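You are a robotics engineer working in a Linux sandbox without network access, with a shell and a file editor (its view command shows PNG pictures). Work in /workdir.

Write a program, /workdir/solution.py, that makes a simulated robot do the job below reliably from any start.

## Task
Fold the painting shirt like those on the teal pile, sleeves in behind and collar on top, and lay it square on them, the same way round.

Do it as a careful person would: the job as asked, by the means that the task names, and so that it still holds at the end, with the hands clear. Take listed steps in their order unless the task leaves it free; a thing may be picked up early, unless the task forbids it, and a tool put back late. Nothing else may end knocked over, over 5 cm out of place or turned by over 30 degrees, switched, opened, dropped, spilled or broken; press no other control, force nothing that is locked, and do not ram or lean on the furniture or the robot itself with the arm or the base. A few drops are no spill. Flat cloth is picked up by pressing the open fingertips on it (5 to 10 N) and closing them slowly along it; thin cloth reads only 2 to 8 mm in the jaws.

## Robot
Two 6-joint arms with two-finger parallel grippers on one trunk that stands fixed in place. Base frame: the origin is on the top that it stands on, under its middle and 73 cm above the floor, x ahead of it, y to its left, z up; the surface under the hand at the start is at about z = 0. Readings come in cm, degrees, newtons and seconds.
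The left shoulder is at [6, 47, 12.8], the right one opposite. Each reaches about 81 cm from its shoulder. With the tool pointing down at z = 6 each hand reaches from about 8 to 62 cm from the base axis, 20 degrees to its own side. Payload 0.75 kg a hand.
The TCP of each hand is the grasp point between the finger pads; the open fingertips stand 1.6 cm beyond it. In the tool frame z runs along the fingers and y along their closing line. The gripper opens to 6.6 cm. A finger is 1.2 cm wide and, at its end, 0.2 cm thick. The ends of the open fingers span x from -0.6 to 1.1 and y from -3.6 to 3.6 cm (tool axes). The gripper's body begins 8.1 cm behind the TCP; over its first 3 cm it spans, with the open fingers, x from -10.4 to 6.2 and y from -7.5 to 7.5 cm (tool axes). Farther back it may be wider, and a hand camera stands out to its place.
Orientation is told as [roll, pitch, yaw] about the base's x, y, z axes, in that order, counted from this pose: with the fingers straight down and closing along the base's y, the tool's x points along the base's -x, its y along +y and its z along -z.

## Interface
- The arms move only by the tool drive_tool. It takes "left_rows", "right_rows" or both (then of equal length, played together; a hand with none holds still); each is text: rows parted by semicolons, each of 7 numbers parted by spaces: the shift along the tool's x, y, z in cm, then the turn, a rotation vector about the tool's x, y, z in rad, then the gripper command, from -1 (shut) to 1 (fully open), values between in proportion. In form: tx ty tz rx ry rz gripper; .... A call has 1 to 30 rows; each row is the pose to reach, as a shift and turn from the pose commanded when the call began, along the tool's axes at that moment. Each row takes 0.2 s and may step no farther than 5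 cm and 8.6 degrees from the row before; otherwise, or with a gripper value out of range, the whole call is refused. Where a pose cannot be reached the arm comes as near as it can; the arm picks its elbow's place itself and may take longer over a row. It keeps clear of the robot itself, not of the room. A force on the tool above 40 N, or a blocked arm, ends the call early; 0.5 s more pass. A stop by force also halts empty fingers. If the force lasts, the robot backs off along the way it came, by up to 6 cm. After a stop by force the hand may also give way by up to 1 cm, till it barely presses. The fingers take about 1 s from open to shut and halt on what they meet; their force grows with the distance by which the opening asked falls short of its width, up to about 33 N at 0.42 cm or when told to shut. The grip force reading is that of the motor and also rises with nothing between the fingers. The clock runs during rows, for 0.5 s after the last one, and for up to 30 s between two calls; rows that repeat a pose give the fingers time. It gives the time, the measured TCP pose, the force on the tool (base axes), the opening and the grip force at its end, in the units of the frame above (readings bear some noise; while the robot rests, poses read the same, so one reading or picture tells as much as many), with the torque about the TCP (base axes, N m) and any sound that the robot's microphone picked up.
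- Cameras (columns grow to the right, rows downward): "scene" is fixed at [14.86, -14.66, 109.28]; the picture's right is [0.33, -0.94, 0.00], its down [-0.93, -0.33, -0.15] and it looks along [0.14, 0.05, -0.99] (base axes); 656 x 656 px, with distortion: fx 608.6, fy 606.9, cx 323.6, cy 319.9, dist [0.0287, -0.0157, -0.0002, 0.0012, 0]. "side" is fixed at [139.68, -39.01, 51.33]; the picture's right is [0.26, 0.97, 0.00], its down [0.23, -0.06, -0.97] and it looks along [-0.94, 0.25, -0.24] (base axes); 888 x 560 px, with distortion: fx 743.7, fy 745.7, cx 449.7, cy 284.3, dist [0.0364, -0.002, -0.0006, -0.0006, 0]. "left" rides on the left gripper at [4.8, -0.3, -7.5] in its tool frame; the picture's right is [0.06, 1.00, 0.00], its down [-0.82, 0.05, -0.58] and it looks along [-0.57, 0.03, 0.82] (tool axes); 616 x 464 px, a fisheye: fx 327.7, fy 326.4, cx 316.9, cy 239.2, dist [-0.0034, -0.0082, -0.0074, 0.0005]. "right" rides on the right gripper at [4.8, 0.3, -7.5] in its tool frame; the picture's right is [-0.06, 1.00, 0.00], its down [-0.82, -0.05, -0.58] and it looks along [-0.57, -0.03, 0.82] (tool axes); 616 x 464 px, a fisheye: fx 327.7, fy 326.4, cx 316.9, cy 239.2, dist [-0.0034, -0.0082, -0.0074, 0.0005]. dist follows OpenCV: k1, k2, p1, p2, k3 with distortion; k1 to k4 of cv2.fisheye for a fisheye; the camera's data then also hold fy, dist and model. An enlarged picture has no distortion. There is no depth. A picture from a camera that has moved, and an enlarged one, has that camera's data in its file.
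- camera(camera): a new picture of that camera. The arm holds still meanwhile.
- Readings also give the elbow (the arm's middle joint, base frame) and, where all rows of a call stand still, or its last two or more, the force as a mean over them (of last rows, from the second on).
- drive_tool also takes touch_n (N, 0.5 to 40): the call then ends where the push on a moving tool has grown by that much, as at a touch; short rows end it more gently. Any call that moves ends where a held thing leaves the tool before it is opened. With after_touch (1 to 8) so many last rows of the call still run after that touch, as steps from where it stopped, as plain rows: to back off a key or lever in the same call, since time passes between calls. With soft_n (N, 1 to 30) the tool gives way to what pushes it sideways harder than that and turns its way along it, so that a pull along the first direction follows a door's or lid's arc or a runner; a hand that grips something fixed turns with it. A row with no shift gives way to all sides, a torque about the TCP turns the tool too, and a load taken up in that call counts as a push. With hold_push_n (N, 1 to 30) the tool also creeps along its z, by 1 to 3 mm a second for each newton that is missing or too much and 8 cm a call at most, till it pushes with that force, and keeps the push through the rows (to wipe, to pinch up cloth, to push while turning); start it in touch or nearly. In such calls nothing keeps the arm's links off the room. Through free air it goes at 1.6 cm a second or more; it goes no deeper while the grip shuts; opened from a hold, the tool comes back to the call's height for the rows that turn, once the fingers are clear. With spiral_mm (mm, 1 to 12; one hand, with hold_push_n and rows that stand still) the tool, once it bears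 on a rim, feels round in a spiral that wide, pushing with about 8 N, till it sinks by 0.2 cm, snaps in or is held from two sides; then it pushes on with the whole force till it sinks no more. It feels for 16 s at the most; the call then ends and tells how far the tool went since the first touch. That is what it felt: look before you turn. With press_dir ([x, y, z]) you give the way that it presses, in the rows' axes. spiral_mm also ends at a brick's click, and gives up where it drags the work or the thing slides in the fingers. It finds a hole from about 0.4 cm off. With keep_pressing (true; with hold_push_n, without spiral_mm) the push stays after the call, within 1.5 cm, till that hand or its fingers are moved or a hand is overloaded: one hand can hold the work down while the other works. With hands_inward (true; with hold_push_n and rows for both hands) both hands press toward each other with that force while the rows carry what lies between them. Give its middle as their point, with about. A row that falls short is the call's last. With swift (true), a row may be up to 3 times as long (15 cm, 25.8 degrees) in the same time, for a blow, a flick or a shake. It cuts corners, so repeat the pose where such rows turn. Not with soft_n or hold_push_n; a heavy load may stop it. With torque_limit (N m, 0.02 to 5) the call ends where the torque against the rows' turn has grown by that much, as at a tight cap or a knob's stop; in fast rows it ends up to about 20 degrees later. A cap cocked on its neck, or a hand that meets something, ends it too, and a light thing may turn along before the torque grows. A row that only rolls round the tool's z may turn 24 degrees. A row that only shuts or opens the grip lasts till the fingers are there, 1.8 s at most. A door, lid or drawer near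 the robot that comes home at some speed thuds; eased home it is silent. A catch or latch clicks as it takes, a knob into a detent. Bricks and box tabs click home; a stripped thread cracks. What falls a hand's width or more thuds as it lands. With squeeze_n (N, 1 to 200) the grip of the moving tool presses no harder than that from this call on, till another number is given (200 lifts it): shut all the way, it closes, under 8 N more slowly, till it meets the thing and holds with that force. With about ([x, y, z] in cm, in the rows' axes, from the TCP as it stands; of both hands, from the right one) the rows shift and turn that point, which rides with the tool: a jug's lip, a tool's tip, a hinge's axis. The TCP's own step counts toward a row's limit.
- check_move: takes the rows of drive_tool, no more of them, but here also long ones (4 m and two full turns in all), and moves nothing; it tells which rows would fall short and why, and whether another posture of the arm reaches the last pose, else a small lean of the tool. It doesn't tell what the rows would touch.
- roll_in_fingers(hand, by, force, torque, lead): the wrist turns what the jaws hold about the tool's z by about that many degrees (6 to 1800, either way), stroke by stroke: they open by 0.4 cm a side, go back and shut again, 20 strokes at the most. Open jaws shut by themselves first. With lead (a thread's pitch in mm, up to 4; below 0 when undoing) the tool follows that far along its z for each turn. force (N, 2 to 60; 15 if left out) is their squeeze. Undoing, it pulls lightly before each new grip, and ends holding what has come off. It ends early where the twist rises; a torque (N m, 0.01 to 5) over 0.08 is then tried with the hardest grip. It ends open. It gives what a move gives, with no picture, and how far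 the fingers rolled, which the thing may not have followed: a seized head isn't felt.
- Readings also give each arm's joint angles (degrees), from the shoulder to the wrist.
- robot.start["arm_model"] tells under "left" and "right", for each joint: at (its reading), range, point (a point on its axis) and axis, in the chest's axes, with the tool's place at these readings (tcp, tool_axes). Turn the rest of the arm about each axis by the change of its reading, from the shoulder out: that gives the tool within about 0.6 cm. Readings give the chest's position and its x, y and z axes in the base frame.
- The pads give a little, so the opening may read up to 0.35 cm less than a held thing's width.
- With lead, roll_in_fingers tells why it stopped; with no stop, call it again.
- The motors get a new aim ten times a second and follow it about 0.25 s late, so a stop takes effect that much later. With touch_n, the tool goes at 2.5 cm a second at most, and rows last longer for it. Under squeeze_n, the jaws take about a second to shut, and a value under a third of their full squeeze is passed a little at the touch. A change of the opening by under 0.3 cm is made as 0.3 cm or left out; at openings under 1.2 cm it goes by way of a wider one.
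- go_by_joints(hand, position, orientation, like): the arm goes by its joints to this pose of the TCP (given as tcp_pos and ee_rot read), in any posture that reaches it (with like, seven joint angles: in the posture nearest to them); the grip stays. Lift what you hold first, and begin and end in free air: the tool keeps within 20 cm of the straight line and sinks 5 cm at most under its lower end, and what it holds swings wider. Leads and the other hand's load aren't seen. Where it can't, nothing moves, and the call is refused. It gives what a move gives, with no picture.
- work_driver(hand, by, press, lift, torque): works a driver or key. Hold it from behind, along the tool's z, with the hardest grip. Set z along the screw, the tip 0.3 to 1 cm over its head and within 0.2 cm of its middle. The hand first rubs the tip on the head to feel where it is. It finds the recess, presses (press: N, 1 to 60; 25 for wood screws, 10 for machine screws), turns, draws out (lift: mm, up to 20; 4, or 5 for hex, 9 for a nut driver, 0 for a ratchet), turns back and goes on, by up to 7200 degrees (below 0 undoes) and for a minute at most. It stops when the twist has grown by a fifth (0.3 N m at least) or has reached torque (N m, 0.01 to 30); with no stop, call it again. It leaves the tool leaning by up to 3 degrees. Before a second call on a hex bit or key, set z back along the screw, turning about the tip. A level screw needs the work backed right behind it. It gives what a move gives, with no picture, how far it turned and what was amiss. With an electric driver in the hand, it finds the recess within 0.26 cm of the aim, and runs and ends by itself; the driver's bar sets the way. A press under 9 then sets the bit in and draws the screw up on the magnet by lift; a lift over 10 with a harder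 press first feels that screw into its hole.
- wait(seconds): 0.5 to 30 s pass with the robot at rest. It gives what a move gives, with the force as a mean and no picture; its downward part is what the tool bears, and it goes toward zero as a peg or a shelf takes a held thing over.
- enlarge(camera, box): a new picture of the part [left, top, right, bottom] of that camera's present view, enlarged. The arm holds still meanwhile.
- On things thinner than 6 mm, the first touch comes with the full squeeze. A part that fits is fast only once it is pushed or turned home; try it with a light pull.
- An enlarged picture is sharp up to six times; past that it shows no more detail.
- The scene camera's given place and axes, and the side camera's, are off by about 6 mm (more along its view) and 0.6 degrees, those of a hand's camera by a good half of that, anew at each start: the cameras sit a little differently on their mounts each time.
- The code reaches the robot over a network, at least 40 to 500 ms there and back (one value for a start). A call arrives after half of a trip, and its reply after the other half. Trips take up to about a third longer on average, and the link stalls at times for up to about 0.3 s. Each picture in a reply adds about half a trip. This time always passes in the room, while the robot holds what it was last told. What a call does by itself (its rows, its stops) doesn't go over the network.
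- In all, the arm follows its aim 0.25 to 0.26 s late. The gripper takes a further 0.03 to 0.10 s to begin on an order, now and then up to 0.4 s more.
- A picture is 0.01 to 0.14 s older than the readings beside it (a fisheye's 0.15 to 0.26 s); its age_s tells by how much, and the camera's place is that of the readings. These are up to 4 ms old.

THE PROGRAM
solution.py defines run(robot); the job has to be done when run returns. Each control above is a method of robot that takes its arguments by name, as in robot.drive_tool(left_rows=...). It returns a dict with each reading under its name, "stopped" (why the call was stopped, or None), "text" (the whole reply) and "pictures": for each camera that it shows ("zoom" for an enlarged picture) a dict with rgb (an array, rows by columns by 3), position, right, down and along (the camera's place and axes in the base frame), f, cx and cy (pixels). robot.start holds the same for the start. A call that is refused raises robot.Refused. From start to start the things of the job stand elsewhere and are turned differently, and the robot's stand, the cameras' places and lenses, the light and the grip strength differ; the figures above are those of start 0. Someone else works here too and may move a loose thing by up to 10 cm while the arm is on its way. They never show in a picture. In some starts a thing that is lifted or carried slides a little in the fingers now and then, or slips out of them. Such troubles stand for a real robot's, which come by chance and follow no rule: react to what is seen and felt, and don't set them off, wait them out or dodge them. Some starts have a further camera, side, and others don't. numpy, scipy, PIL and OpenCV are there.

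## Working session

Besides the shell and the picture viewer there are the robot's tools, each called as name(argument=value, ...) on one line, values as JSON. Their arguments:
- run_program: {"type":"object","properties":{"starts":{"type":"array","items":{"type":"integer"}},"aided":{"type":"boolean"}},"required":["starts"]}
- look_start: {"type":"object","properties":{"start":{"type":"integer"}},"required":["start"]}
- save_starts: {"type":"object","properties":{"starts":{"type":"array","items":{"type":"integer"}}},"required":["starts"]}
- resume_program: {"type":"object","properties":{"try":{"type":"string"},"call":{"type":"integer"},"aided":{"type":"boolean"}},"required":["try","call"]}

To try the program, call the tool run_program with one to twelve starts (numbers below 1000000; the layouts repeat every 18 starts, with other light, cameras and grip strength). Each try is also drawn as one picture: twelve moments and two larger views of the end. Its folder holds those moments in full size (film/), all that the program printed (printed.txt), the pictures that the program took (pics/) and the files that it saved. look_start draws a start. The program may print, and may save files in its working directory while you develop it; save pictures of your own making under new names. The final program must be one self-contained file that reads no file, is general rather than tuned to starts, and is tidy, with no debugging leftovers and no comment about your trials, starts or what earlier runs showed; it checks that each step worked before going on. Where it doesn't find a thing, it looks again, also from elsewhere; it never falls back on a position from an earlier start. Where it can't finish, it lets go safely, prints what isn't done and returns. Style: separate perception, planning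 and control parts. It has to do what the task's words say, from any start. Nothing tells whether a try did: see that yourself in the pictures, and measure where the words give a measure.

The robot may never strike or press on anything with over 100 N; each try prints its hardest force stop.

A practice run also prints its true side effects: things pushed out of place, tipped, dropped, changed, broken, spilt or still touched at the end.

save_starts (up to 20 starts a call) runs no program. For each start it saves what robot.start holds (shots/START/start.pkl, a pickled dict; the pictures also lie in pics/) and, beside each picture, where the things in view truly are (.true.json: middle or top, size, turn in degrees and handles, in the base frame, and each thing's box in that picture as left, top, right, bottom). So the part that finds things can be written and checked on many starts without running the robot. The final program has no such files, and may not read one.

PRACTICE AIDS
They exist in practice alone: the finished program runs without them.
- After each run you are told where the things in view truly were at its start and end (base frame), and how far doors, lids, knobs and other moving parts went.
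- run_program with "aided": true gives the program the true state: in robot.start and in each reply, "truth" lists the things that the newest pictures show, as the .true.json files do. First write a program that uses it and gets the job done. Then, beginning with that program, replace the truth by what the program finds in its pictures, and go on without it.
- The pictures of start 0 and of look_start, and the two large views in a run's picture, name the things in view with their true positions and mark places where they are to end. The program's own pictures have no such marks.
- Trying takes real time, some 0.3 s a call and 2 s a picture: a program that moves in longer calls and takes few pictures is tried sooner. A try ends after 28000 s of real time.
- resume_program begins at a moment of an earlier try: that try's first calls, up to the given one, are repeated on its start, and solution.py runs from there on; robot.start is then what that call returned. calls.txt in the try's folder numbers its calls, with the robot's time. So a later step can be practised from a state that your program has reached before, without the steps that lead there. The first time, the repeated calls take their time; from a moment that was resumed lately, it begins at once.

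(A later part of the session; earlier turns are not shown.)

```bash
cd /workdir; cat dev/s4_plan.py
```

```text
# ---------------------------------------------------------------------------
# Planning: sliding the pile
# ---------------------------------------------------------------------------

PUSH_LEANS = (20.0, 28.0, 15.0, 35.0)
PUSH_TILT = 6.0
PUSH_HEIGHT = 1.1
PUSH_RUN_UP = 2.5
MOST_SLANT = 5.0
FRICTION_RADIUS = 8.6
DOCK_FARTHEST = 41.5
AXLE = 6.0
ROBOT_FEET = ((np.zeros(2), MAST_FOOT), *((SHOULDER[hand][:2], 11.5) for hand in HANDS))


@dataclass(frozen=True)
class Push:
    """An arc along which two fingertips can slide the pile without losing it; way is counted from its heading."""
    start: Place
    way: float
    length: float
    turn: float

    @classmethod
    def between(cls, start, end):
        chord, turn = end.origin - start.origin, wrapped(end.heading - start.heading)
        return cls(start, bearing(chord) - start.heading - turn / 2,
                   max(np.linalg.norm(chord) / np.sinc(turn / 360.0), 1e-3), turn)

    def place(self, share=1.0):
        turn = share * self.turn
        chord = share * self.length * np.sinc(turn / 360.0) * direction(self.start.heading + self.way + turn / 2)
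        return Place(self.start.origin + chord, self.start.heading + turn)

    def first_part(self):
        """As much of the push as can be made without a look."""
        share = 1.0 if self.length < 32.0 else 1.0 - 20.0 / self.length
        return Push(self.start, self.way, share * self.length, share * self.turn)

    @property
    def slant(self):
        return wrapped(self.way, 90.0)

    @property
    def face(self):
        """Half the depth and half the width of the pile as seen by the fingers."""
        return PILE_HALF if round((self.way - self.slant) / 90.0) % 2 == 0 else PILE_HALF[::-1]

    @property
    def contact(self):
        """Where the line of the needed force meets the pushed side, to the left of its middle."""
        return -np.radians(self.turn) / self.length * FRICTION_RADIUS ** 2

    @property
    def cost(self):
        """Pushes on the rounded fold or on the collar end tend to shift the shirts against each other."""
        end = {0: 10.0, 2: 30.0}.get(round((self.way - self.slant) / 90.0) % 4, 0.0)
        return 15.0 + self.length + 0.3 * self.slant ** 2 + 0.15 * self.contact ** 2 + end

    def fingers(self, share, back=0.0):
        """The point between the fingertips, and the way they push."""
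        place, limit = self.place(share), self.face[1] - 5.2
        facing = Place(place.origin, place.heading + self.way - self.slant)
        return facing.point(-self.face[0] - 0.8 - back, np.clip(self.contact, -limit, limit)), facing.heading

    def stages(self, run_up=PUSH_RUN_UP):
        return [(0.0, run_up)] + [(share, 0.0) for share in np.linspace(0, 1, 7)] + [(1.0, PUSH_RUN_UP)]

    def steady(self):
        return abs(self.slant) < MOST_SLANT and abs(self.contact) < self.face[1] - 4.0

    def pusher(self):
        """The hand and the lean with which the whole push is within reach, or None."""
        stages = [self.fingers(share, back) for share, back in self.stages()[::2]]
        for lean in PUSH_LEANS:
            for hand in HANDS:
                if all(within_reach(hand, at_height(tip, PUSH_HEIGHT), pointing(push_lean(lean, way)[None]))[0]
                       and (lean < 25.0 or motor_leads(hand, tip, way)) for tip, way in stages):
                    return hand, lean
        return None

    def path(self, run_up):
        hand, lean = self.pusher()
        stages = [self.fingers(share, back) for share, back in self.stages(run_up)]
        tip, middle = stages[4]
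        yaw = middle if all(motor_leads(hand, *stage) for stage in stages[::2]) else middle + 180.0
        natural = bearing(outward(hand, tip))
        yaw = natural + wrapped(yaw - natural)
        return hand, [hand_pose(hand, at_height(tip, PUSH_HEIGHT), yaw + way - middle, push_lean(lean, way))
                      for tip, way in stages]

    def clear(self, bounds, cloth):
        for share, back in self.stages():
            place, (tip, _) = self.place(share), self.fingers(share, back)
            if np.any(place.origin > np.maximum(bounds, self.start.origin + 0.01)):
                return False
            if any(outside(place, PILE_HALF, foot) < min(radius + 1.0, outside(self.start, PILE_HALF, foot) - 0.3)
                   for foot, radius in ROBOT_FEET):
                return False
            if len(cloth) and (np.linalg.norm(cloth - tip, axis=1).min() < 5.0
                               or (share > 0.3 and outside(place, PILE_HALF, cloth).min() < 1.0)):
                return False
        return self.pusher() is not None


def push_lean(lean, way):
    """The fingertips lead, so that they meet the lowest shirt alone; the one nearer the table's edge is kept higher."""
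    across = direction(way - 90.0)
    return lean * direction(way) + PUSH_TILT * across[0] * across


def motor_leads(hand, tip, way):
    """Whether the wrist rolls far enough to turn the gripper's motor that way, where a lean lifts it."""
    return abs(wrapped(way - bearing(outward(hand, tip)))) < WRIST_ROLL - 5.0


def plan_pushes(start, goals, bounds, cloth=(), most=3):
    """The cheapest few pushes that take the pile to one of the goals (place, cost), or None.

    bounds limits the x and y of its middle, so that it stays on the table; cloth holds points to keep off.
    """
    origins, headings = np.array([goal.origin for goal, _ in goals]), np.array([goal.heading for goal, _ in goals])
    fringe = [(0.0, [])]
    for count in range(most):
        options = []
        for cost, pushes in fringe:
            place = pushes[-1].place() if pushes else start
            slants = bearing((origins - place.origin).T) - (headings + place.heading) / 2
            for goal, extra in (goals[k] for k in np.flatnonzero(np.abs(wrapped(slants, 90.0)) < MOST_SLANT)):
                last = Push.between(place, goal)
                if last.steady():
                    options.append((cost + last.cost + extra, pushes + [last]))
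        for _, pushes in sorted(options, key=lambda option: option[0]):
            if all(push.clear(bounds, cloth) for push in pushes[::-1]):
                return pushes
        lengths = np.arange(3.0, 30.0, 1.5 + 2.5 * count)
        fringe = [(cost + push.cost, pushes + [push])
                  for cost, pushes in fringe if not pushes or pushes[-1].clear(bounds, cloth)
                  for way in (0.0, 90.0, 180.0, 270.0) for bend in np.linspace(-4.2, 4.2, 15 - 8 * min(count, 1))
                  for length in lengths
                  for push in [Push(pushes[-1].place() if pushes else start, way, length, bend * length)]
                  if push.steady() and count + 1 < most]
    return None


def docked(pile, packet, spare=0.0):
    """Whether the pile lies ahead of the packet so that this one can be pinched and drawn onto it."""
    corners = pile.local(packet.place.points(packet.half * [[1.0, 0.7], [1.0, -0.7]]))
    reach = np.linalg.norm(pile.point(8.8, -6.5) - SHOULDER["right"][:2])
    return (4.2 + spare < -PILE_HALF[0] - corners[:, 0].max() < 16.0 - spare
            and abs(corners[:, 1].mean()) < 5.5 - 2.0 * spare and abs(wrapped(pile.heading - packet.place.heading)) < 20.0
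            and pile.origin[0] < DOCK_FARTHEST + 2.0 - spare and reach < 70.0 - 2.0 * spare)


def dock_goals(packet):
    axle, heading = packet.place.point(-AXLE), packet.place.heading
    goals = [(Place(axle + (AXLE + packet.half[0] + gap + PILE_HALF[0]) * direction(heading + swing), heading + swing + skew),
              0.6 * abs(swing + skew + 4.0) + abs(skew + 4.0) + 1.5 * abs(gap - 6.5))
             for gap in (6.0, 7.0, 8.5) for swing in np.arange(-12.0, 13.0, 4.0) for skew in (-7.0, -4.0, 0.0)]
    return [(place, cost + 3.0 * max(place.origin[0] - DOCK_FARTHEST + 2.5, 0.0))
            for place, cost in goals if docked(place, packet, 1.2) and place.origin[0] < DOCK_FARTHEST]


def goals_near(place, shift=1.1, turn=7.0):
    return [(Place(place.origin + [x * shift, y * shift], place.heading + k * turn), 4.0 * (abs(x) + abs(y) + abs(k)))
            for x in (-1, 0, 1) for y in (-1, 0, 1) for k in (-1, 0, 1)]


# ---------------------------------------------------------------------------
# Planning: pinches and the ways that the cloth is taken along
# ---------------------------------------------------------------------------

OTHER = {"left": "right", "right": "left"}
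LAY_REACH = 12.5
LAY_SLACK = 1.0
CUFF_LINE = 9.8
HEM_GRIP = 40.0
HEM_LINE = 10.5
HEM_STROKE = 1.5
HALF_FOLD_LINE = 24.4
COLLAR_SLANT = 25.0
COLLAR_INSIDE = (3.6, 2.8)
COLLAR_RAISE = 11.0
COLLAR_ARC = 0.42
COLLAR_WIDEN = 0.3
TOWED = Place(np.array([12.0, -17.5]), 30.0)
TOW_LAG = 12.0
CLIMB_STRETCH = 0.5
FLOWER_LAG = 0.9
CLIMB_WIDEN = 0.5

# The hands' x, z, forward lean and slack: the hem swings out and is drawn back over the table, face down.
LIFT = ((36.0, 20.0, 0.0, 0.0), (40.0, 38.0, 10.0, 0.0), (44.0, 46.0, 25.0, 0.0))
SWING = ((52.0, 41.0, 50.0, 0.0), (56.0, 39.0, 85.0, 0.0), (56.0, 35.0, 80.0, 0.0), (46.0, 31.0, 80.0, 0.0),
         (36.0, 20.0, 65.0, 0.0))
LANDING = ((28.0, 11.0, 35.0, 0.0), (24.0, 7.5, 20.0, 0.4), (20.5, 3.5, 10.0, 0.9), (18.5, 1.3, 5.0, 1.0),
           (13.3, 1.0, 0.0, 0.0))

# Where the point between the hands is, and how far they have turned about it.
HALF_TURN = ((35.0, 4.0, 42.0, 50.0), (31.0, 8.0, 34.0, 105.0), (31.0, 5.0, 12.0, 105.0), (31.0, -3.0, 1.5, 105.0))
TURNED_COLLAR = Place(np.array([30.0, -7.0]), 75.0)

# How far the packet has yet to go, the grips' height and, where it is looked at, the flower's.
# Held high, the packet hardly drags at the pile's top shirt.
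CLIMB = ((22.0, 8.5, None), (14.0, 12.5, None), (5.9, 12.5, 9.5), (3.7, 10.0, None), (2.1, 7.8, 7.1), (0.0, 5.5, None))


@dataclass
class Pinch:
    """A pinch of an edge: one fingertip stays on the cloth at spot, and the other sweeps the edge toward it."""
    pose: Pose
    spot: np.ndarray
    out: np.ndarray
    opening: float

    def tilted(self, angle):
        """The same pinch with the sweeping fingertip lower."""
        return Pinch(tool_pose(self.pose.tip, self.pose.yaw, self.pose.lean - angle * self.out),
                     self.spot, self.out, self.opening)


def edge_pinch(hand, edge, out, inside, opening, lean=(0.0, 0.0), near=None, z=0.0):
    out = unit(out)
    spot = np.asarray(edge, float) - inside * out
    middle = spot + out * opening / 2
    shut = hand_pose(hand, at_height(spot, z), jaw_yaw(hand, middle, out, near), lean, level=True)
    return Pinch(hand_pose(hand, at_height(middle, z), shut.yaw, shut.lean, level=True), spot, out, opening)


def lean_apart(hand, distance):
    """The lean that keeps two grippers clear of each other whose fingertips are so far apart."""
    return np.array([0.0, -SIDE[hand]]) * np.clip(2.6 * (26.5 - distance), 0.0, 32.0)


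def pair_pinches(edges):
    """A pinch for each hand at the two edges (point, way out), the left hand's first."""
    apart = np.linalg.norm(edges[0][0] - edges[1][0]) - 2.0
    return {hand: edge_pinch(hand, point, out, 2.7, 4.6, lean_apart(hand, apart), near=-75.0 * SIDE[hand])
            for hand, (point, out) in zip(HANDS, edges)}


def shoulder_pinches(neckline, reaches):
    """A pinch for each hand on the shoulders, so far along them, and where on the open shirt's edge that is."""
    reaches = {side: min(along, LAY_REACH) for side, along in reaches.items()}
    sides = sorted(reaches, key=lambda side: -neckline.shoulder(side, reaches[side])[0][1])
    return (pair_pinches([neckline.shoulder(side, reaches[side]) for side in sides]),
            {hand: resampled(HALF_SHIRT, [reaches[side]])[0] - [4.6, 0.5] for hand, side in zip(HANDS, sides)})


def tip_pinches(mask, skip):
    """Pinches of two tips that are far apart, passing over so many of the best pairs, and the hold between them."""
    tips = outer_tips(mask, np.zeros(2))
    pairs = sorted(((left, right) for left in tips for right in tips if left[0][1] > right[0][1] + 14.0),
                   key=lambda pair: -np.linalg.norm(pair[0][0] - pair[1][0]))
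    pinches = first_feasible(pair_pinches, [(pair,) for pair in pairs[skip:] + pairs[:skip]])
    half = np.clip(np.linalg.norm(pinches["left"].spot - pinches["right"].spot) / 2, 7.0, 20.0)
    return pinches, {hand: np.array([0.0, half]) for hand in HANDS}


def laying_line(pile):
    """The y along which the shirt is laid, so that its sleeve stays clear of the pile."""
    return np.clip(pile.points(PILE_HALF * [[-1, -1], [0, -1]])[:, 1].min() - 29.0, -3.0, 0.0)


def setting_down_paths(poses):
    """Lowers what hangs from these hands so that it is drawn out on the table."""
    start = 14.0 if len(poses) == 2 else -8.0
    return {hand: [hand_pose(hand, point, -90.0 * SIDE[hand]) for point in
                   ((38.0, SIDE[hand] * start, min(pose.tip[2], 36.0)), (24.0, SIDE[hand] * 15.0, 2.0))]
            for hand, pose in poses.items()}


def remedies(sprawl):
    """What may help a shirt that lies lengthwise, short of laying it anew; a hand stands for the sleeve on its side."""
    if area(sprawl.mask) < 1000.0:
        return []
    rumpled = max(sprawl.faults[name] for name in ("body", "wrinkles", "beyond")) > 1.0
    short = [hand for hand in sorted(HANDS, key=lambda hand: sprawl.reaches[SIDE[hand]])
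             if sprawl.reaches[SIDE[hand]] < LAY_REACH or (not rumpled and sprawl.spread.tucked(SIDE[hand]) > MOST_TUCKED)]
    return short + ["brush"] * bool(short) + ["collar"] * bool(sprawl.faults["collar"] > 1.0 and not rumpled)


def lay_paths(holds, middle, stages):
    """The stages as poses of the hands that hold the shoulders; a little slack lets the sleeves land outward."""
    apart = holds["left"][1] + holds["right"][1]
    most = np.clip((apart - 15.0) / 2, 0.0, 4.0 * LAY_SLACK)
    return {hand: [hand_pose(hand, [x + ahead * (z < 15.0), middle + SIDE[hand] * (out - most * slack), z], -90.0 * SIDE[hand],
                             lean_apart(hand, apart - 2 * most * slack) + [lean, 0.0])
                   for x, z, lean, slack in stages]
            for hand, (ahead, out) in holds.items()}


def half_turn_paths(holds):
    """Sets the shoulders down turned so far that each hand will next take the other one."""
    half = (holds["left"][1] + holds["right"][1]) / 2
    lean = max(np.linalg.norm(lean_apart("left", 2.0 * half)), 10.0)
    return {hand: [hand_pose(hand, at_height([x, y] + SIDE[hand] * half * direction(90.0 - turn), z),
                             -90.0 * SIDE[hand] - turn, -SIDE[hand] * lean * direction(90.0 - turn))
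                   for x, y, z, turn in HALF_TURN] for hand in HANDS}


def drag_plan(tip, out, end, z=0.0):
    """The hand, the pinch and the path that drag the cloth by a tip to the given end."""
    def by(hand):
        goal = np.array([end[0], SIDE[hand] * max(SIDE[hand] * end[1], -16.0)])
        if np.linalg.norm(tip - SHOULDER[hand][:2]) > (60.0 if hand == "right" else 68.0):
            raise Setback(f"the {hand} hand can't reach the shirt")
        pinch, way = edge_pinch(hand, tip, out, 3.0, 5.0, z=z), unit(goal - tip)
        yaw = pinch.pose.yaw + np.clip(wrapped(bearing(way) - bearing(out)), -60.0, 60.0)
        side = np.array([goal[0], tip[1] + 0.55 * (goal[1] - tip[1])])
        return hand, pinch, [hand_pose(hand, at_height(pinch.spot, z + 6.0), pinch.pose.yaw, pinch.pose.lean)] + [
            hand_pose(hand, at_height(point, up), yaw) for point, up in ((side, z + 7.0), (goal - 2.0 * way, 5.0), (goal, 1.5))]

    return first_feasible(by, [("right",), ("left",)])


def draw_apart_plan(mask, skip):
    """Drags a heap by a tip toward the side with more room, which brings out the shoulders."""
    side = -1.0 if GRID[mask][:, 1].mean() > -8.0 else 1.0
    tips = outer_tips(mask, np.array([0.1, 0.33 * side]))
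    return first_feasible(drag_plan, [(tip, out, (28.0, 12.0 if side > 0 else np.clip(tip[1] - 20.0, -32.0, -19.0)))
                                      for tip, out in tips[skip:] + tips[:skip]])


def shift_plan(mask, shift):
    """Drags the cloth by a leading tip so that it moves by about that much."""
    return first_feasible(drag_plan, [(tip, out, np.clip(tip + shift + 4.0 * unit(shift), (17.0, -32.0), (44.0, 22.0)))
                                      for tip, out in outer_tips(mask, 3.0 * unit(shift))])


def trailing_paths(place):
    """Both hands slide the body away from the collar, which draws out what is tucked under there."""
    return {hand: [hand_pose(hand, at_height(place.point(ahead, SIDE[hand] * 12.5), 0.3), -55.0 * SIDE[hand])
                   for ahead in np.arange(24.0, 33.1, 1.5)] for hand in HANDS}


def brush_paths(place):
    """Both hands stroke from the middle of the back outward, which turns out sleeves that lie on it."""
    return {hand: [hand_pose(hand, at_height(place.point(11.0, SIDE[hand] * out), 0.6), place.heading - 90.0 * SIDE[hand],
                             [0.0, -30.0 * SIDE[hand]] @ place.axes) for out in np.arange(5.5, 22.0, 1.0)]
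            for hand in HANDS}


def working_place(own, aside):
    """Where the shirt should lie to have its own side folded: shifted toward the hand that has to reach across."""
    return Place(np.array([5.8, -SIDE[own] * aside]), 0.0)


def folding_place(own):
    """Where the shirt is pulled by the side that is held; the second side's pull leaves the collar in the middle."""
    return working_place(own, 3.0) if own == "left" else Place(np.array([5.8, 0.0]), 4.0)


def slide_paths(spread, goal, folded):
    """Two fingertips pressed on the leading side, near its ends, take the shirt to the goal."""
    place = spread.place
    far = "left" if goal.point(25.0)[1] > place.point(25.0)[1] else "right"
    side = SIDE[far]
    out = -0.5 if side in folded else min(spread.side(side, 36.0), HEM[1]) - 2.2
    spots = {far: (36.0, side * out), OTHER[far]: (7.5, side * 7.2)}
    length = max(np.linalg.norm(goal.points(spot) - place.points(spot)) for spot in spots.values())
    stages = [Place(place.origin + share * (goal.origin - place.origin),
                    place.heading + share * (goal.heading - place.heading))
              for share in np.linspace(0.0, 1.0, 2 + int(length / 1.5))]
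    paths = {}
    for hand, spot in spots.items():
        ends = [hand_pose(hand, at_height(end.points(spot), 0.3), bearing(outward(hand, goal.points(spot))))
                for end in (place, goal)]
        lean = max((end.lean for end in ends), key=np.linalg.norm)
        paths[hand] = [hand_pose(hand, at_height(stage.points(spot), 0.3), ends[1].yaw, lean) for stage in stages]
    return paths


def first_feasible(plan, choices):
    """The plan for the first of the choices that the arms can carry out."""
    for choice in choices:
        try:
            return plan(*choice)
        except Setback:
            continue
    raise Setback("the cloth is out of reach")


def side_pinches(spread, own):
    """The own hand takes the cuff; the other reaches across for the side, near the hem."""
    side, place = SIDE[own], spread.place
    grip = min(HEM_GRIP, spread.hem(12.0 * side) - 2.4)

    def across(ahead, slant):
        edge = place.point(ahead, side * spread.side(side, ahead))
        return edge_pinch(OTHER[own], edge, direction(place.heading + side * slant), 2.4, 4.6, z=0.2)

    return {own: edge_pinch(own, place.points(spread.cuff(side)), [-0.1, side] @ place.axes, 2.2, 4.6),
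            OTHER[own]: first_feasible(across, [(grip - short, slant) for short in (0.0, 3.0)
                                                for slant in (118.0, 130.0, 140.0)])}


def pull_paths(place, goal, grips):
    """Lifts what is held a little and pulls the shirt by it from place to goal."""
    return {hand: [hand_pose(hand, at_height(where.points(place.local(grip.tip[:2])), 2.0), grip.yaw, grip.lean)
                   for where in (place, goal)] for hand, grip in grips.items()}


def side_fold_paths(place, own, grips):
    """Arcs that turn the side that is held over its fold line."""
    side, paths = SIDE[own], {}
    for hand, grip in grips.items():
        ahead, out = place.local(grip.tip[:2])
        line, rest, trail = (CUFF_LINE, 1.6, 22.0) if hand == own else (HEM_LINE, 2.0, 0.0)
        radius = side * out - line
        height = radius + 1.0 if hand != own else 0.9 * radius
        paths[hand] = [hand_pose(hand, at_height(place.point(ahead, side * (line + radius * np.cos(np.pi * share))),
                                                 height * np.sin(np.pi * share) + rest * share),
                                 grip.yaw, grip.lean + [0.0, -side * trail * share] @ place.axes)
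                       for share in (0.2, 0.33, 0.5, 0.67, 0.8, 0.92, 1.0)]
    return paths


def collar_pinches(strip):
    """Pinches of the strip's two corners at the collar end, each through the body and the side that lies on it."""
    pinches = {}
    for hand in HANDS:
        side = SIDE[hand]
        aside = side * (strip.side(side, 6.0) - COLLAR_INSIDE[1])
        spot = strip.place.point(strip.top(aside) + COLLAR_INSIDE[0], aside)
        yaw = strip.place.heading - side * (90.0 + COLLAR_SLANT)
        pinches[hand] = edge_pinch(hand, spot, direction(yaw - 90.0 * side), 0.0, 5.2, 26.0 * direction(yaw), near=yaw)
    return pinches


def raising_paths(grips):
    """Lifts the collar, which draws the hem back from the table's edge."""
    return {hand: [hand_pose(hand, grip.tip + [0.0, 0.0, share * COLLAR_RAISE], grip.yaw, grip.lean) for share in (0.3, 1.0)]
            for hand, grip in grips.items()}


def half_fold_paths(strip, grips, drawn_back):
    """Arcs that take the collar past the hem; the jaws end as the mirror image of how they began."""
    paths = {}
    for hand, grip in grips.items():
        (ahead, out), side = strip.place.local(grip.tip[:2]), SIDE[hand]
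        span, paths[hand] = 2.0 * (HALF_FOLD_LINE - ahead), []
        for share in (0.2, 0.35, 0.5, 0.65, 0.8, 0.92, 1.0):
            tip = strip.place.point(ahead - drawn_back + span * share, out + side * COLLAR_WIDEN * share)
            height = 2.3 * share + COLLAR_ARC * span * max(np.sin(np.pi * share), 0.0) ** 0.8
            yaw = grip.yaw + 2.0 * COLLAR_SLANT * side * share
            paths[hand].append(hand_pose(hand, at_height(tip, height), yaw, 30.0 * direction(yaw)))
    return paths


def towed(packet):
    place = packet.place
    return np.all(np.less(Place(place.point(-AXLE), place.heading).differs(TOWED), (7.0, 15.0))) and dock_goals(packet)


def tow_pinch(packet):
    place = packet.place
    return edge_pinch("right", place.point(packet.half[0]), direction(place.heading), 2.6, 5.0,
                      near=wrapped(place.heading - 280.0) + 30.0).tilted(5.0)


def tow_path(packet, grip):
    """Takes the packet by its fold, like a cart by its shaft, round to the place behind the dock."""
    place, heading = packet.place, wrapped(packet.place.heading - 280.0) + 280.0
    start = place.point(-AXLE)
    corner = place.point(-AXLE + np.clip(start[0] - 31.0, 0.0, 16.0))
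    course = heading + wrapped(bearing(TOWED.origin - corner) - heading, 180.0)
    if np.linalg.norm(TOWED.origin - corner) < 5.0:
        course = heading
    final = TOWED.heading + 360.0 + np.clip(0.3 * (TOWED.heading + 360.0 - course), -TOW_LAG, TOW_LAG)
    shaft = place.local(grip.tip[:2]) + [AXLE, 0.0]
    stops = [(start, heading)]
    for axle, first, last in ((corner, heading, course), (TOWED.origin, course, final)):
        stops += [(axle, way) for way in np.linspace(first, last, 2 + int(abs(last - first) / 10))]
    return [hand_pose("right", at_height(Place(axle, way).points(shaft), 1.8), grip.yaw + way - heading)
            for axle, way in stops], direction(final)


def surface(pile, point):
    """How high the table or the pile is under the point."""
    return PILE_TOP * np.clip(1.0 - outside(pile, PILE_HALF, point) / 4.0, 0.0, 1.0)


def corner_pinches(packet, pile):
    """Pinches near both ends of the fold; the left jaws close askew, so that their wrist can lean away from the robot."""
    place, pinches = packet.place, {}
    for hand, way, lean in (("left", np.clip(12.0, place.heading - 25.0, place.heading), 20.0), ("right", place.heading, -28.0)):
        edge = place.point(packet.half[0], SIDE[hand] * (packet.half[1] - 2.8))
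        pinches[hand] = edge_pinch(hand, edge, direction(way), 2.6, 5.0, lean * direction(way - 90.0) - 7.0 * direction(way),
                                   near=way - 90.0, z=surface(pile, edge))
    return pinches


def climb_poses(packet, grips, goal, short, z):
    """The hands at that height, with the packet's middle so far short of the goal."""
    poses = {}
    for hand, grip in grips.items():
        tip = goal.points(packet.place.local(grip.tip[:2]) + [-CLIMB_STRETCH - short, SIDE[hand] * CLIMB_WIDEN])
        poses[hand] = hand_pose(hand, at_height(tip, z), grip.yaw + wrapped(goal.heading - packet.place.heading),
                                [0.0, -20.0 * SIDE[hand]] @ goal.axes)
    return poses


def lowered(pose, pile):
    """Where to let go of the fold when the way onto the pile is broken off."""
    drop = max(pose.tip[2] - CLIMB[-1][1], 0.0)
    return pose.shifted(at_height(0.4 * drop * direction(pile.heading), -drop))


def pull_off_plan(packet, pile):
    """Drags the shirt off the pile by the right side of its collar end."""
    edge = packet.place.point(-packet.half[0] + 5.0, -packet.half[1])
    return drag_plan(edge, direction(packet.place.heading - 90.0), (28.0, -32.0), surface(pile, edge))


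def viewing_pose(hand, target):
    """A pose from which the hand's camera looks down on the target past the fingers, widest along x if it can."""
    choices = [(np.hypot(x, y) + 0.3 * turn - 1.6 * distance, -SIDE[hand] * (90.0 - turn), (x, y), distance)
               for x in range(-36, 37, 9) for y in range(-36, 37, 9) for turn in (0, 30, 60, 90)
               for distance in (54.0, 46.0, 38.0)]
    for _, yaw, lean, distance in sorted(choices):
        axes = tool_pose([0, 0, 0], yaw, lean).axes
        sight = axes @ [-np.sin(np.radians(8.0)), 0.0, np.cos(np.radians(8.0))]
        tip = at_height(target, 0.0) - distance * sight + axes @ [-4.8, 0.0, 7.5 + FINGERTIP]
        if tip[0] > 14.0 and abs(tip[1]) < 58.0 and within_reach(hand, tip + [-1.0, 0.0, 0.5], axes[None, :, 2])[0]:
            return tool_pose(tip, yaw, lean)
    return None
```

```bash
cd /workdir; sed -n 1,330p dev/s2_see.py
```

```text
# ---------------------------------------------------------------------------
# Perception: pictures and top views
# ---------------------------------------------------------------------------

CELL = 0.25
MAST_FOOT = 5.4
CORNER = np.array([-8.0, -50.0])
GRID = CORNER + CELL * np.stack(np.meshgrid(np.arange(296), np.arange(496), indexing="ij"), axis=-1)


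def lifted(points, z):
    points = np.asarray(points, float)
    return np.concatenate([points, np.full(points.shape[:-1] + (1,), z)], axis=-1)


def project(camera, points):
    """The column and row at which each point shows; far outside the picture if it doesn't."""
    offset = np.asarray(points, float) - camera["position"]
    x, y, z = (offset @ np.asarray(camera[axis], float) for axis in ("right", "down", "along"))
    k = camera.get("dist")
    if camera.get("model") == "fisheye":
        radius = np.hypot(x, y) + 1e-9
        angle = np.arctan2(radius, z)
        scale = angle * np.polyval([k[3], k[2], k[1], k[0], 1.0], angle ** 2) / radius
        u, v, shown = x * scale, y * scale, angle < 1.0
    else:
        u, v = x / np.maximum(z, 1.0), y / np.maximum(z, 1.0)
        square = u * u + v * v
        shown = (z > 1.0) & (square < 2.0)
        if k is not None:
            scale = np.polyval([k[4], k[1], k[0], 1.0], square)
            u, v = (u * scale + 2 * k[2] * u * v + k[3] * (square + 2 * u * u),
                    v * scale + 2 * k[3] * u * v + k[2] * (square + 2 * v * v))
    pixels = np.stack([camera["f"] * u + camera["cx"], camera.get("fy", camera["f"]) * v + camera["cy"]], axis=-1)
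    return np.where(shown[..., None], pixels, -1e4)


def in_picture(camera, pixels, margin=2.0):
    """Which pixels lie in the picture and, for a hand's camera, beside or between its open fingers."""
    rows, columns = camera["rgb"].shape[:2]
    shown = np.all((pixels > margin) & (pixels < np.array([columns, rows]) - 1.0 - margin), axis=-1)
    if camera.get("model") == "fisheye":
        aside, below = np.abs(pixels[..., 0] - camera["cx"]), pixels[..., 1] - camera["cy"]
        shown &= (below + margin < np.clip(0.4 * aside - 104.0, -74.0, -15.0)) | (aside + margin < 58.0 + 0.16 * below)
    return shown


def at_pixels(image, pixels):
    return ndimage.map_coordinates(image, [pixels[..., 1], pixels[..., 0]], order=1, mode="nearest")


def adjusted(camera, error):
    """The camera shifted by error[:3] and turned by error[3:] (degrees)."""
    turn = turn_matrix(np.radians(error[3:]))
    return {**camera, "position": np.asarray(camera["position"], float) + error[:3],
            **{axis: turn @ np.asarray(camera[axis], float) for axis in ("right", "down", "along")}}


def colours(camera):
    """How much greener, bluer and brighter than the wooden top each pixel is, as logarithms."""
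    logs = np.log(cv2.GaussianBlur(np.asarray(camera["rgb"], np.float32), (0, 0), 0.8) + 2.0)
    pixels = project(camera, lifted(GRID[40:220:2, 20:420:2], 0.0))
    columns, rows = pixels[in_picture(camera, pixels)].astype(int).T
    table = logs[rows, columns] if len(rows) > 200 else logs.reshape(-1, 3)
    wood = table[(table[:, 0] > table[:, 2] + 0.2) & (table[:, 1] > table[:, 2] + 0.05)]
    logs = logs - np.median(wood if len(wood) > 50 else table, axis=0)
    return logs[..., 1] - logs[..., 0], logs[..., 2] - logs[..., 0], logs.mean(axis=-1)


def disc(radius):
    size = 2 * int(round(radius / CELL)) + 1
    return cv2.getStructuringElement(cv2.MORPH_ELLIPSE, (size, size))


def grown(mask, by):
    """The mask with its edge moved out by so many cm, or in if by is negative."""
    operation = cv2.dilate if by > 0 else cv2.erode
    return operation(mask.astype(np.uint8), disc(abs(by))) > 0


def signed_distance(mask):
    """The distance to the mask's edge in cells, negative inside."""
    return np.where(mask, 0.5 - ndimage.distance_transform_edt(mask), ndimage.distance_transform_edt(~mask) - 0.5)


def sample(field, points):
    cells = (np.asarray(points, float) - CORNER) / CELL
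    return ndimage.map_coordinates(np.asarray(field, np.float32), np.moveaxis(cells, -1, 0), order=1, mode="nearest")


def outline(mask, smoothing=0.3):
    """The mask's edge as evenly spaced points, counterclockwise."""
    contours, _ = cv2.findContours(mask.astype(np.uint8), cv2.RETR_EXTERNAL, cv2.CHAIN_APPROX_NONE)
    points = CORNER + CELL * max(contours, key=len)[:, 0, ::-1]
    points = ndimage.gaussian_filter1d(points, smoothing / CELL, axis=0, mode="wrap")
    following = np.roll(points, -1, axis=0)
    if np.sum(points[:, 0] * following[:, 1] - points[:, 1] * following[:, 0]) < 0:
        points = points[::-1]
    points = np.vstack([points, points[:1]])
    walked = np.concatenate([[0.0], np.cumsum(np.linalg.norm(np.diff(points, axis=0), axis=1))])
    return np.column_stack([np.interp(np.arange(0.0, walked[-1], CELL), walked, points[:, k]) for k in (0, 1)])


@dataclass
class TopView:
    """The table as seen from straight above, true to scale at one height."""
    cloth: np.ndarray
    seen: np.ndarray
    petals: np.ndarray
    shade: np.ndarray

    @classmethod
    def of(cls, camera, z):
        pixels = project(camera, lifted(GRID, z))
        shown = in_picture(camera, pixels)
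        green, blue, bright = (at_pixels(channel, pixels) for channel in colours(camera))
        purple = grown(grown(shown & (green < -0.2) & (blue > 0.1) & (bright > -1.6), -0.25), 0.25)
        white = shown & (green < 0.32) & (blue > 0.3) & (bright > -0.1) & grown(purple, 3.5)
        flower = purple | white
        cloth = (shown & (green > 0.32) & (blue > 0.4)) | flower
        cloth |= grown(grown(cloth, 0.5), -0.5) & grown(flower, 1.0)
        holes, count = ndimage.label(~cloth)
        cloth |= (np.bincount(holes.ravel()) * CELL ** 2 < 12.0)[holes]
        robot = grown(grown(~cloth & (bright < -0.55) & (blue > 0.08), -0.5), 0.75)
        return cls(cloth, shown & (cloth | ~robot), purple.astype(float) - white, bright)

    def filled_in(self, other):
        gaps = ~grown(self.seen, -0.5) & other.seen
        return TopView(*(np.where(gaps, getattr(other, name), getattr(self, name))
                         for name in ("cloth", "seen", "petals", "shade")))

    def shirt(self, pile=None):
        """The largest stretch of cloth that isn't the pile, or None."""
        cloth = self.cloth if pile is None else self.cloth & (outside(pile, PILE_HALF, GRID) > 2.2)
        pieces, count = ndimage.label(grown(grown(cloth, -0.25), 0.25))
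        areas = np.bincount(pieces.ravel(), minlength=2)[1:] * CELL ** 2
        return pieces == 1 + np.argmax(areas) if areas.max() > 60.0 else None

    def cut_off(self, mask):
        """The points at which the mask runs out of sight."""
        return GRID[mask & grown(~self.seen & (np.linalg.norm(GRID, axis=-1) > 9.0), 0.5)]


def matched(camera, view, z):
    """The hand camera turned so that it shows the cloth's edge where the view has it."""
    edge = GRID[view.cloth & ~grown(view.cloth, -0.25) & grown(view.seen, -1.0)]
    points = lifted(edge, z)
    points = points[in_picture(camera, project(camera, points), 12.0)]
    if len(points) < 60:
        return camera
    green, blue, _ = colours(camera)
    distance = signed_distance(ndimage.binary_fill_holes((green > 0.32) & (blue > 0.4)))

    def misfit(error):
        off = at_pixels(distance, project(adjusted(camera, error), points)) / 3.0 + 0.3
        return np.concatenate([np.arcsinh(off) / np.sqrt(1.0 + np.abs(off) / 4.0) * np.sqrt(60.0 / len(points)),
                               error[:3] / 0.4, error[3:] / 2.5])

    guesses = [np.array([0.0, 0.0, 0.0, x, y, 0.0]) for x, y in ((0, 0), (3, 3), (3, -3), (-3, 3), (-3, -3))]
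    fits = [optimize.least_squares(misfit, guess, max_nfev=30,
                                   jac=lambda error: optimize.approx_fprime(error, misfit, 0.05))
            for guess in guesses]
    return adjusted(camera, min(fits, key=lambda fit: fit.cost).x)


def edge_shift(camera, mask, around, z, reach=3.5):
    """By how much the cloth under the fingers, as the hand's camera shows it, lies off the mask."""
    steps = CELL * np.arange(-28, 29)
    near = np.stack(np.meshgrid(steps, steps, indexing="ij"), axis=-1)
    pixels = project(camera, lifted(around + near, z))
    green, blue, bright = (at_pixels(channel, pixels) for channel in colours(camera))
    table = (np.abs(green) < 0.16) & (blue < 0.25) & (bright > -0.8)
    shown = (((green > 0.32) & (blue > 0.4)).astype(float) - table) * in_picture(camera, pixels)
    shown *= np.exp(-np.sum(near ** 2, axis=-1) / 40.0) * CELL ** 2
    steps = CELL * np.arange(-28 - int(reach / CELL), 29 + int(reach / CELL))
    wide = np.stack(np.meshgrid(steps, steps, indexing="ij"), axis=-1)
    known = np.tanh(-CELL * sample(signed_distance(mask), around + wide) / 0.3)
    score = cv2.matchTemplate(known.astype(np.float32), shown.astype(np.float32), cv2.TM_CCORR)
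    shifts = -wide[28:-28, 28:-28]
    best = np.argmax(score - 0.3 * np.sum(shifts ** 2, axis=-1))
    return shifts.reshape(-1, 2)[best]


def mounting_error(camera):
    """How the scene camera truly sits, as far as the grey, round foot of the mast at the origin tells."""
    steps = np.arange(-4.0, 4.01, 0.1)
    middles = np.stack(np.meshgrid(steps, steps), axis=-1).reshape(-1, 1, 2)
    rim, grey = direction(np.arange(-100.0, 101.0, 5.0)).T, np.clip(colours(camera)[1], 0.0, 0.4)
    inner, outer = (project(camera, lifted(middles + (MAST_FOOT + off) * rim, 0.5)) for off in (-0.3, 0.3))
    contrast = np.mean((at_pixels(grey, inner) - at_pixels(grey, outer)) * in_picture(camera, outer), axis=1)
    if contrast.max() < 0.12:
        return np.zeros(6)
    pixel = project(camera, at_height(middles[np.argmax(contrast), 0], 0.5))

    def misfit(error):
        return np.append(project(adjusted(camera, error), [0.0, 0.0, 0.5]) - pixel, error / [0.5, 0.5, 0.8, 0.5, 0.5, 0.5])

    return optimize.least_squares(misfit, np.zeros(6)).x


# ---------------------------------------------------------------------------
# Perception: the pile and the shirt
# ---------------------------------------------------------------------------

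PILE_HALF = np.array([11.45, 9.45])
PILE_TOP = 4.2
STACK_TOP = 6.2
PILE_FLOWER = 6.1
FLOWER_MARGIN = 6.2

# Half the outline of the open shirt: down from the collar's tips, and out from its middle line.
HALF_SHIRT = np.array([(1.3, 0.0), (1.2, 2.3), (0.75, 4.3), (0.0, 5.3), (0.7, 5.9), (3.3, 13.9), (5.0, 18.0),
                       (10.5, 24.7), (18.9, 18.9), (16.8, 15.9), (42.9, 15.5)])
WHOLE_SHIRT = np.vstack([HALF_SHIRT[::-1], HALF_SHIRT[1:] * [1, -1]])
CUFF, HEM = HALF_SHIRT[7], HALF_SHIRT[-1]
FOLD_LINE = 9.2
MOST_TUCKED = 9.5
NEAREST_EDGE = 46.5


def outside(place, half, points):
    """How far points lie outside a rectangle with the given half sizes."""
    return np.linalg.norm(np.maximum(np.abs(place.local(points)) - half, 0.0), axis=-1)


def find_flowers(view):
    """Each flower print as (clearness, place), best first; the heading is only known up to quarter turns."""
    x, y = np.meshgrid(*[CELL * np.arange(-22, 23)] * 2, indexing="ij")
    ring = (np.hypot(x, y) > 1.5) & (np.hypot(x, y) < 4.8)
    wave = ring * np.exp(4j * np.arctan2(y, x)) / ring.sum()
    response = cv2.filter2D(view.petals, -1, wave.real) + 1j * cv2.filter2D(view.petals, -1, wave.imag)
    clearness = np.abs(response)
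    flowers = []
    for cell in np.argwhere((clearness > 0.12) & (clearness == ndimage.maximum_filter(clearness, 33))):
        peak = (np.linalg.norm(GRID - GRID[tuple(cell)], axis=-1) < 1.5) * np.maximum(
            clearness - 0.8 * clearness[tuple(cell)], 0.0)
        middle = np.tensordot(peak, GRID, 2) / peak.sum()
        flowers.append((clearness[tuple(cell)], Place(middle, np.degrees(np.angle(response[tuple(cell)])) / 4)))
    return sorted(flowers, key=lambda flower: -flower[0])


def find_stack(view, near=None):
    """The middle and heading of a folded shirt with its flower up, if given within reach of near; or None."""
    inner = np.array([(x, y) for x in np.linspace(-10, 10, 11) for y in np.linspace(-8, 8, 9)])
    best, best_score = None, 0.85
    for clearness, flower in find_flowers(view):
        for quarter in range(4):
            heading = wrapped(flower.heading + 90.0 * quarter)
            place = Place(flower.origin - PILE_FLOWER * direction(heading), heading)
            if near is not None and (place.differs(near)[0] > 16.0 or place.differs(near)[1] > 45.0):
                continue
            seen = sample(view.seen, place.points(inner))
            score = (sample(view.cloth, place.points(inner)) @ seen) / max(seen.sum(), 30.0) + 0.3 * clearness
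            if score > best_score:
                best, best_score = place, score
    return best


def whole_flower(view, place):
    return sample(view.seen, place.points([(PILE_FLOWER + x, y) for x in (-3, 3) for y in (-3, 3)])).min() > 0.5


def pile_moved(view, pile):
    """Whether the view shows bare table where the pile was, or a stretch of cloth that is neither pile nor shirt."""
    footprint = (outside(pile, PILE_HALF - 3.0, GRID) == 0.0) & view.seen
    shirt = view.shirt(pile)
    stray = view.cloth & (outside(pile, PILE_HALF, GRID) > 3.5) & (True if shirt is None else ~grown(shirt, 1.0))
    return area(footprint & ~view.cloth) > 15.0 or area(grown(stray, -0.5)) > 20.0


def resampled(line, distances):
    walked = np.concatenate([[0.0], np.cumsum(np.linalg.norm(np.diff(line, axis=0), axis=1))])
    return np.column_stack([np.interp(distances, walked, line[:, k]) for k in (0, 1)])


@dataclass
class Neckline:
    """The collar on the cloth's outline; the place's heading points from it into the shirt."""
    place: Place
    misfit: float
    edge: np.ndarray

    def shoulder(self, side, along):
        """The point so far along the edge from the collar's middle, and the way out of the cloth there."""
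        root = self.place.points(resampled(HALF_SHIRT, [8.0])[0] * [1, side])
        index = np.argmin(np.linalg.norm(self.edge - root, axis=1)) - int(round(side * (along - 8.0) / CELL))
        before, point, after = (self.edge[(index + step) % len(self.edge)] for step in (-7, 0, 7))
        return point, direction(bearing(after - before) - 90.0)

    def reach(self, side):
        """The farthest that the outline is still where the open shirt's shoulder is, and runs as that does."""
        for along in np.arange(17.0, 8.0, -0.5):
            point, out = self.shoulder(side, along)
            drop = side * wrapped(bearing(resampled(HALF_SHIRT, [along])[0] * [1, side]) - bearing(self.place.local(point)))
            if drop < 14.0 and abs(wrapped(bearing(out) - self.place.heading - 160.0 * side)) < 33.0:
                return along
        return 8.0


def find_neckline(mask, span=9.5):
    edge = outline(mask)
    steps = np.arange(-int(span / CELL), int(span / CELL) + 1)
    pieces = edge[(np.arange(len(edge))[:, None] + steps) % len(edge)] @ [1.0, 1j]
    best = None
    for stretch in (0.92, 1.0, 1.08):
        for depth in (1.0, 1.6):
            half = HALF_SHIRT[:7].copy()
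            half[:3, 0] *= depth
            model = resampled(half * stretch, np.abs(steps) * CELL) * np.column_stack([np.ones(len(steps)), -np.sign(steps)])
            model = ndimage.gaussian_filter1d(model, 0.3 / CELL, axis=0, mode="nearest") @ [1.0, 1j]
            weight = np.where(np.abs(steps) * CELL < 7.0, 1.0, 0.4)
            weight /= weight.sum()
            centred, middle = model - model @ weight, pieces @ weight
            turn = (pieces - middle[:, None]) @ (weight * np.conj(centred))
            turn /= np.abs(turn)
            misfit = np.sqrt(np.abs(pieces - middle[:, None] - turn[:, None] * centred) ** 2 @ weight)
            k = int(np.argmin(misfit))
            if best is None or misfit[k] < best.misfit:
                origin = middle[k] - turn[k] * (model @ weight)
                best = Neckline(Place(np.array([origin.real, origin.imag]), np.degrees(np.angle(turn[k]))),
                                misfit[k], edge)
    return best


def clean_shoulder(view, neckline, side):
    """How far from the collar's middle the shoulder runs straight, with no fold lying on it."""
    shade = ndimage.gaussian_filter(view.shade, 0.25 / CELL)
    strip = np.array([(-inward, aside) for inward in np.arange(0.9, 3.3, 0.25) for aside in np.arange(-1.0, 1.1, 0.25)])
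```

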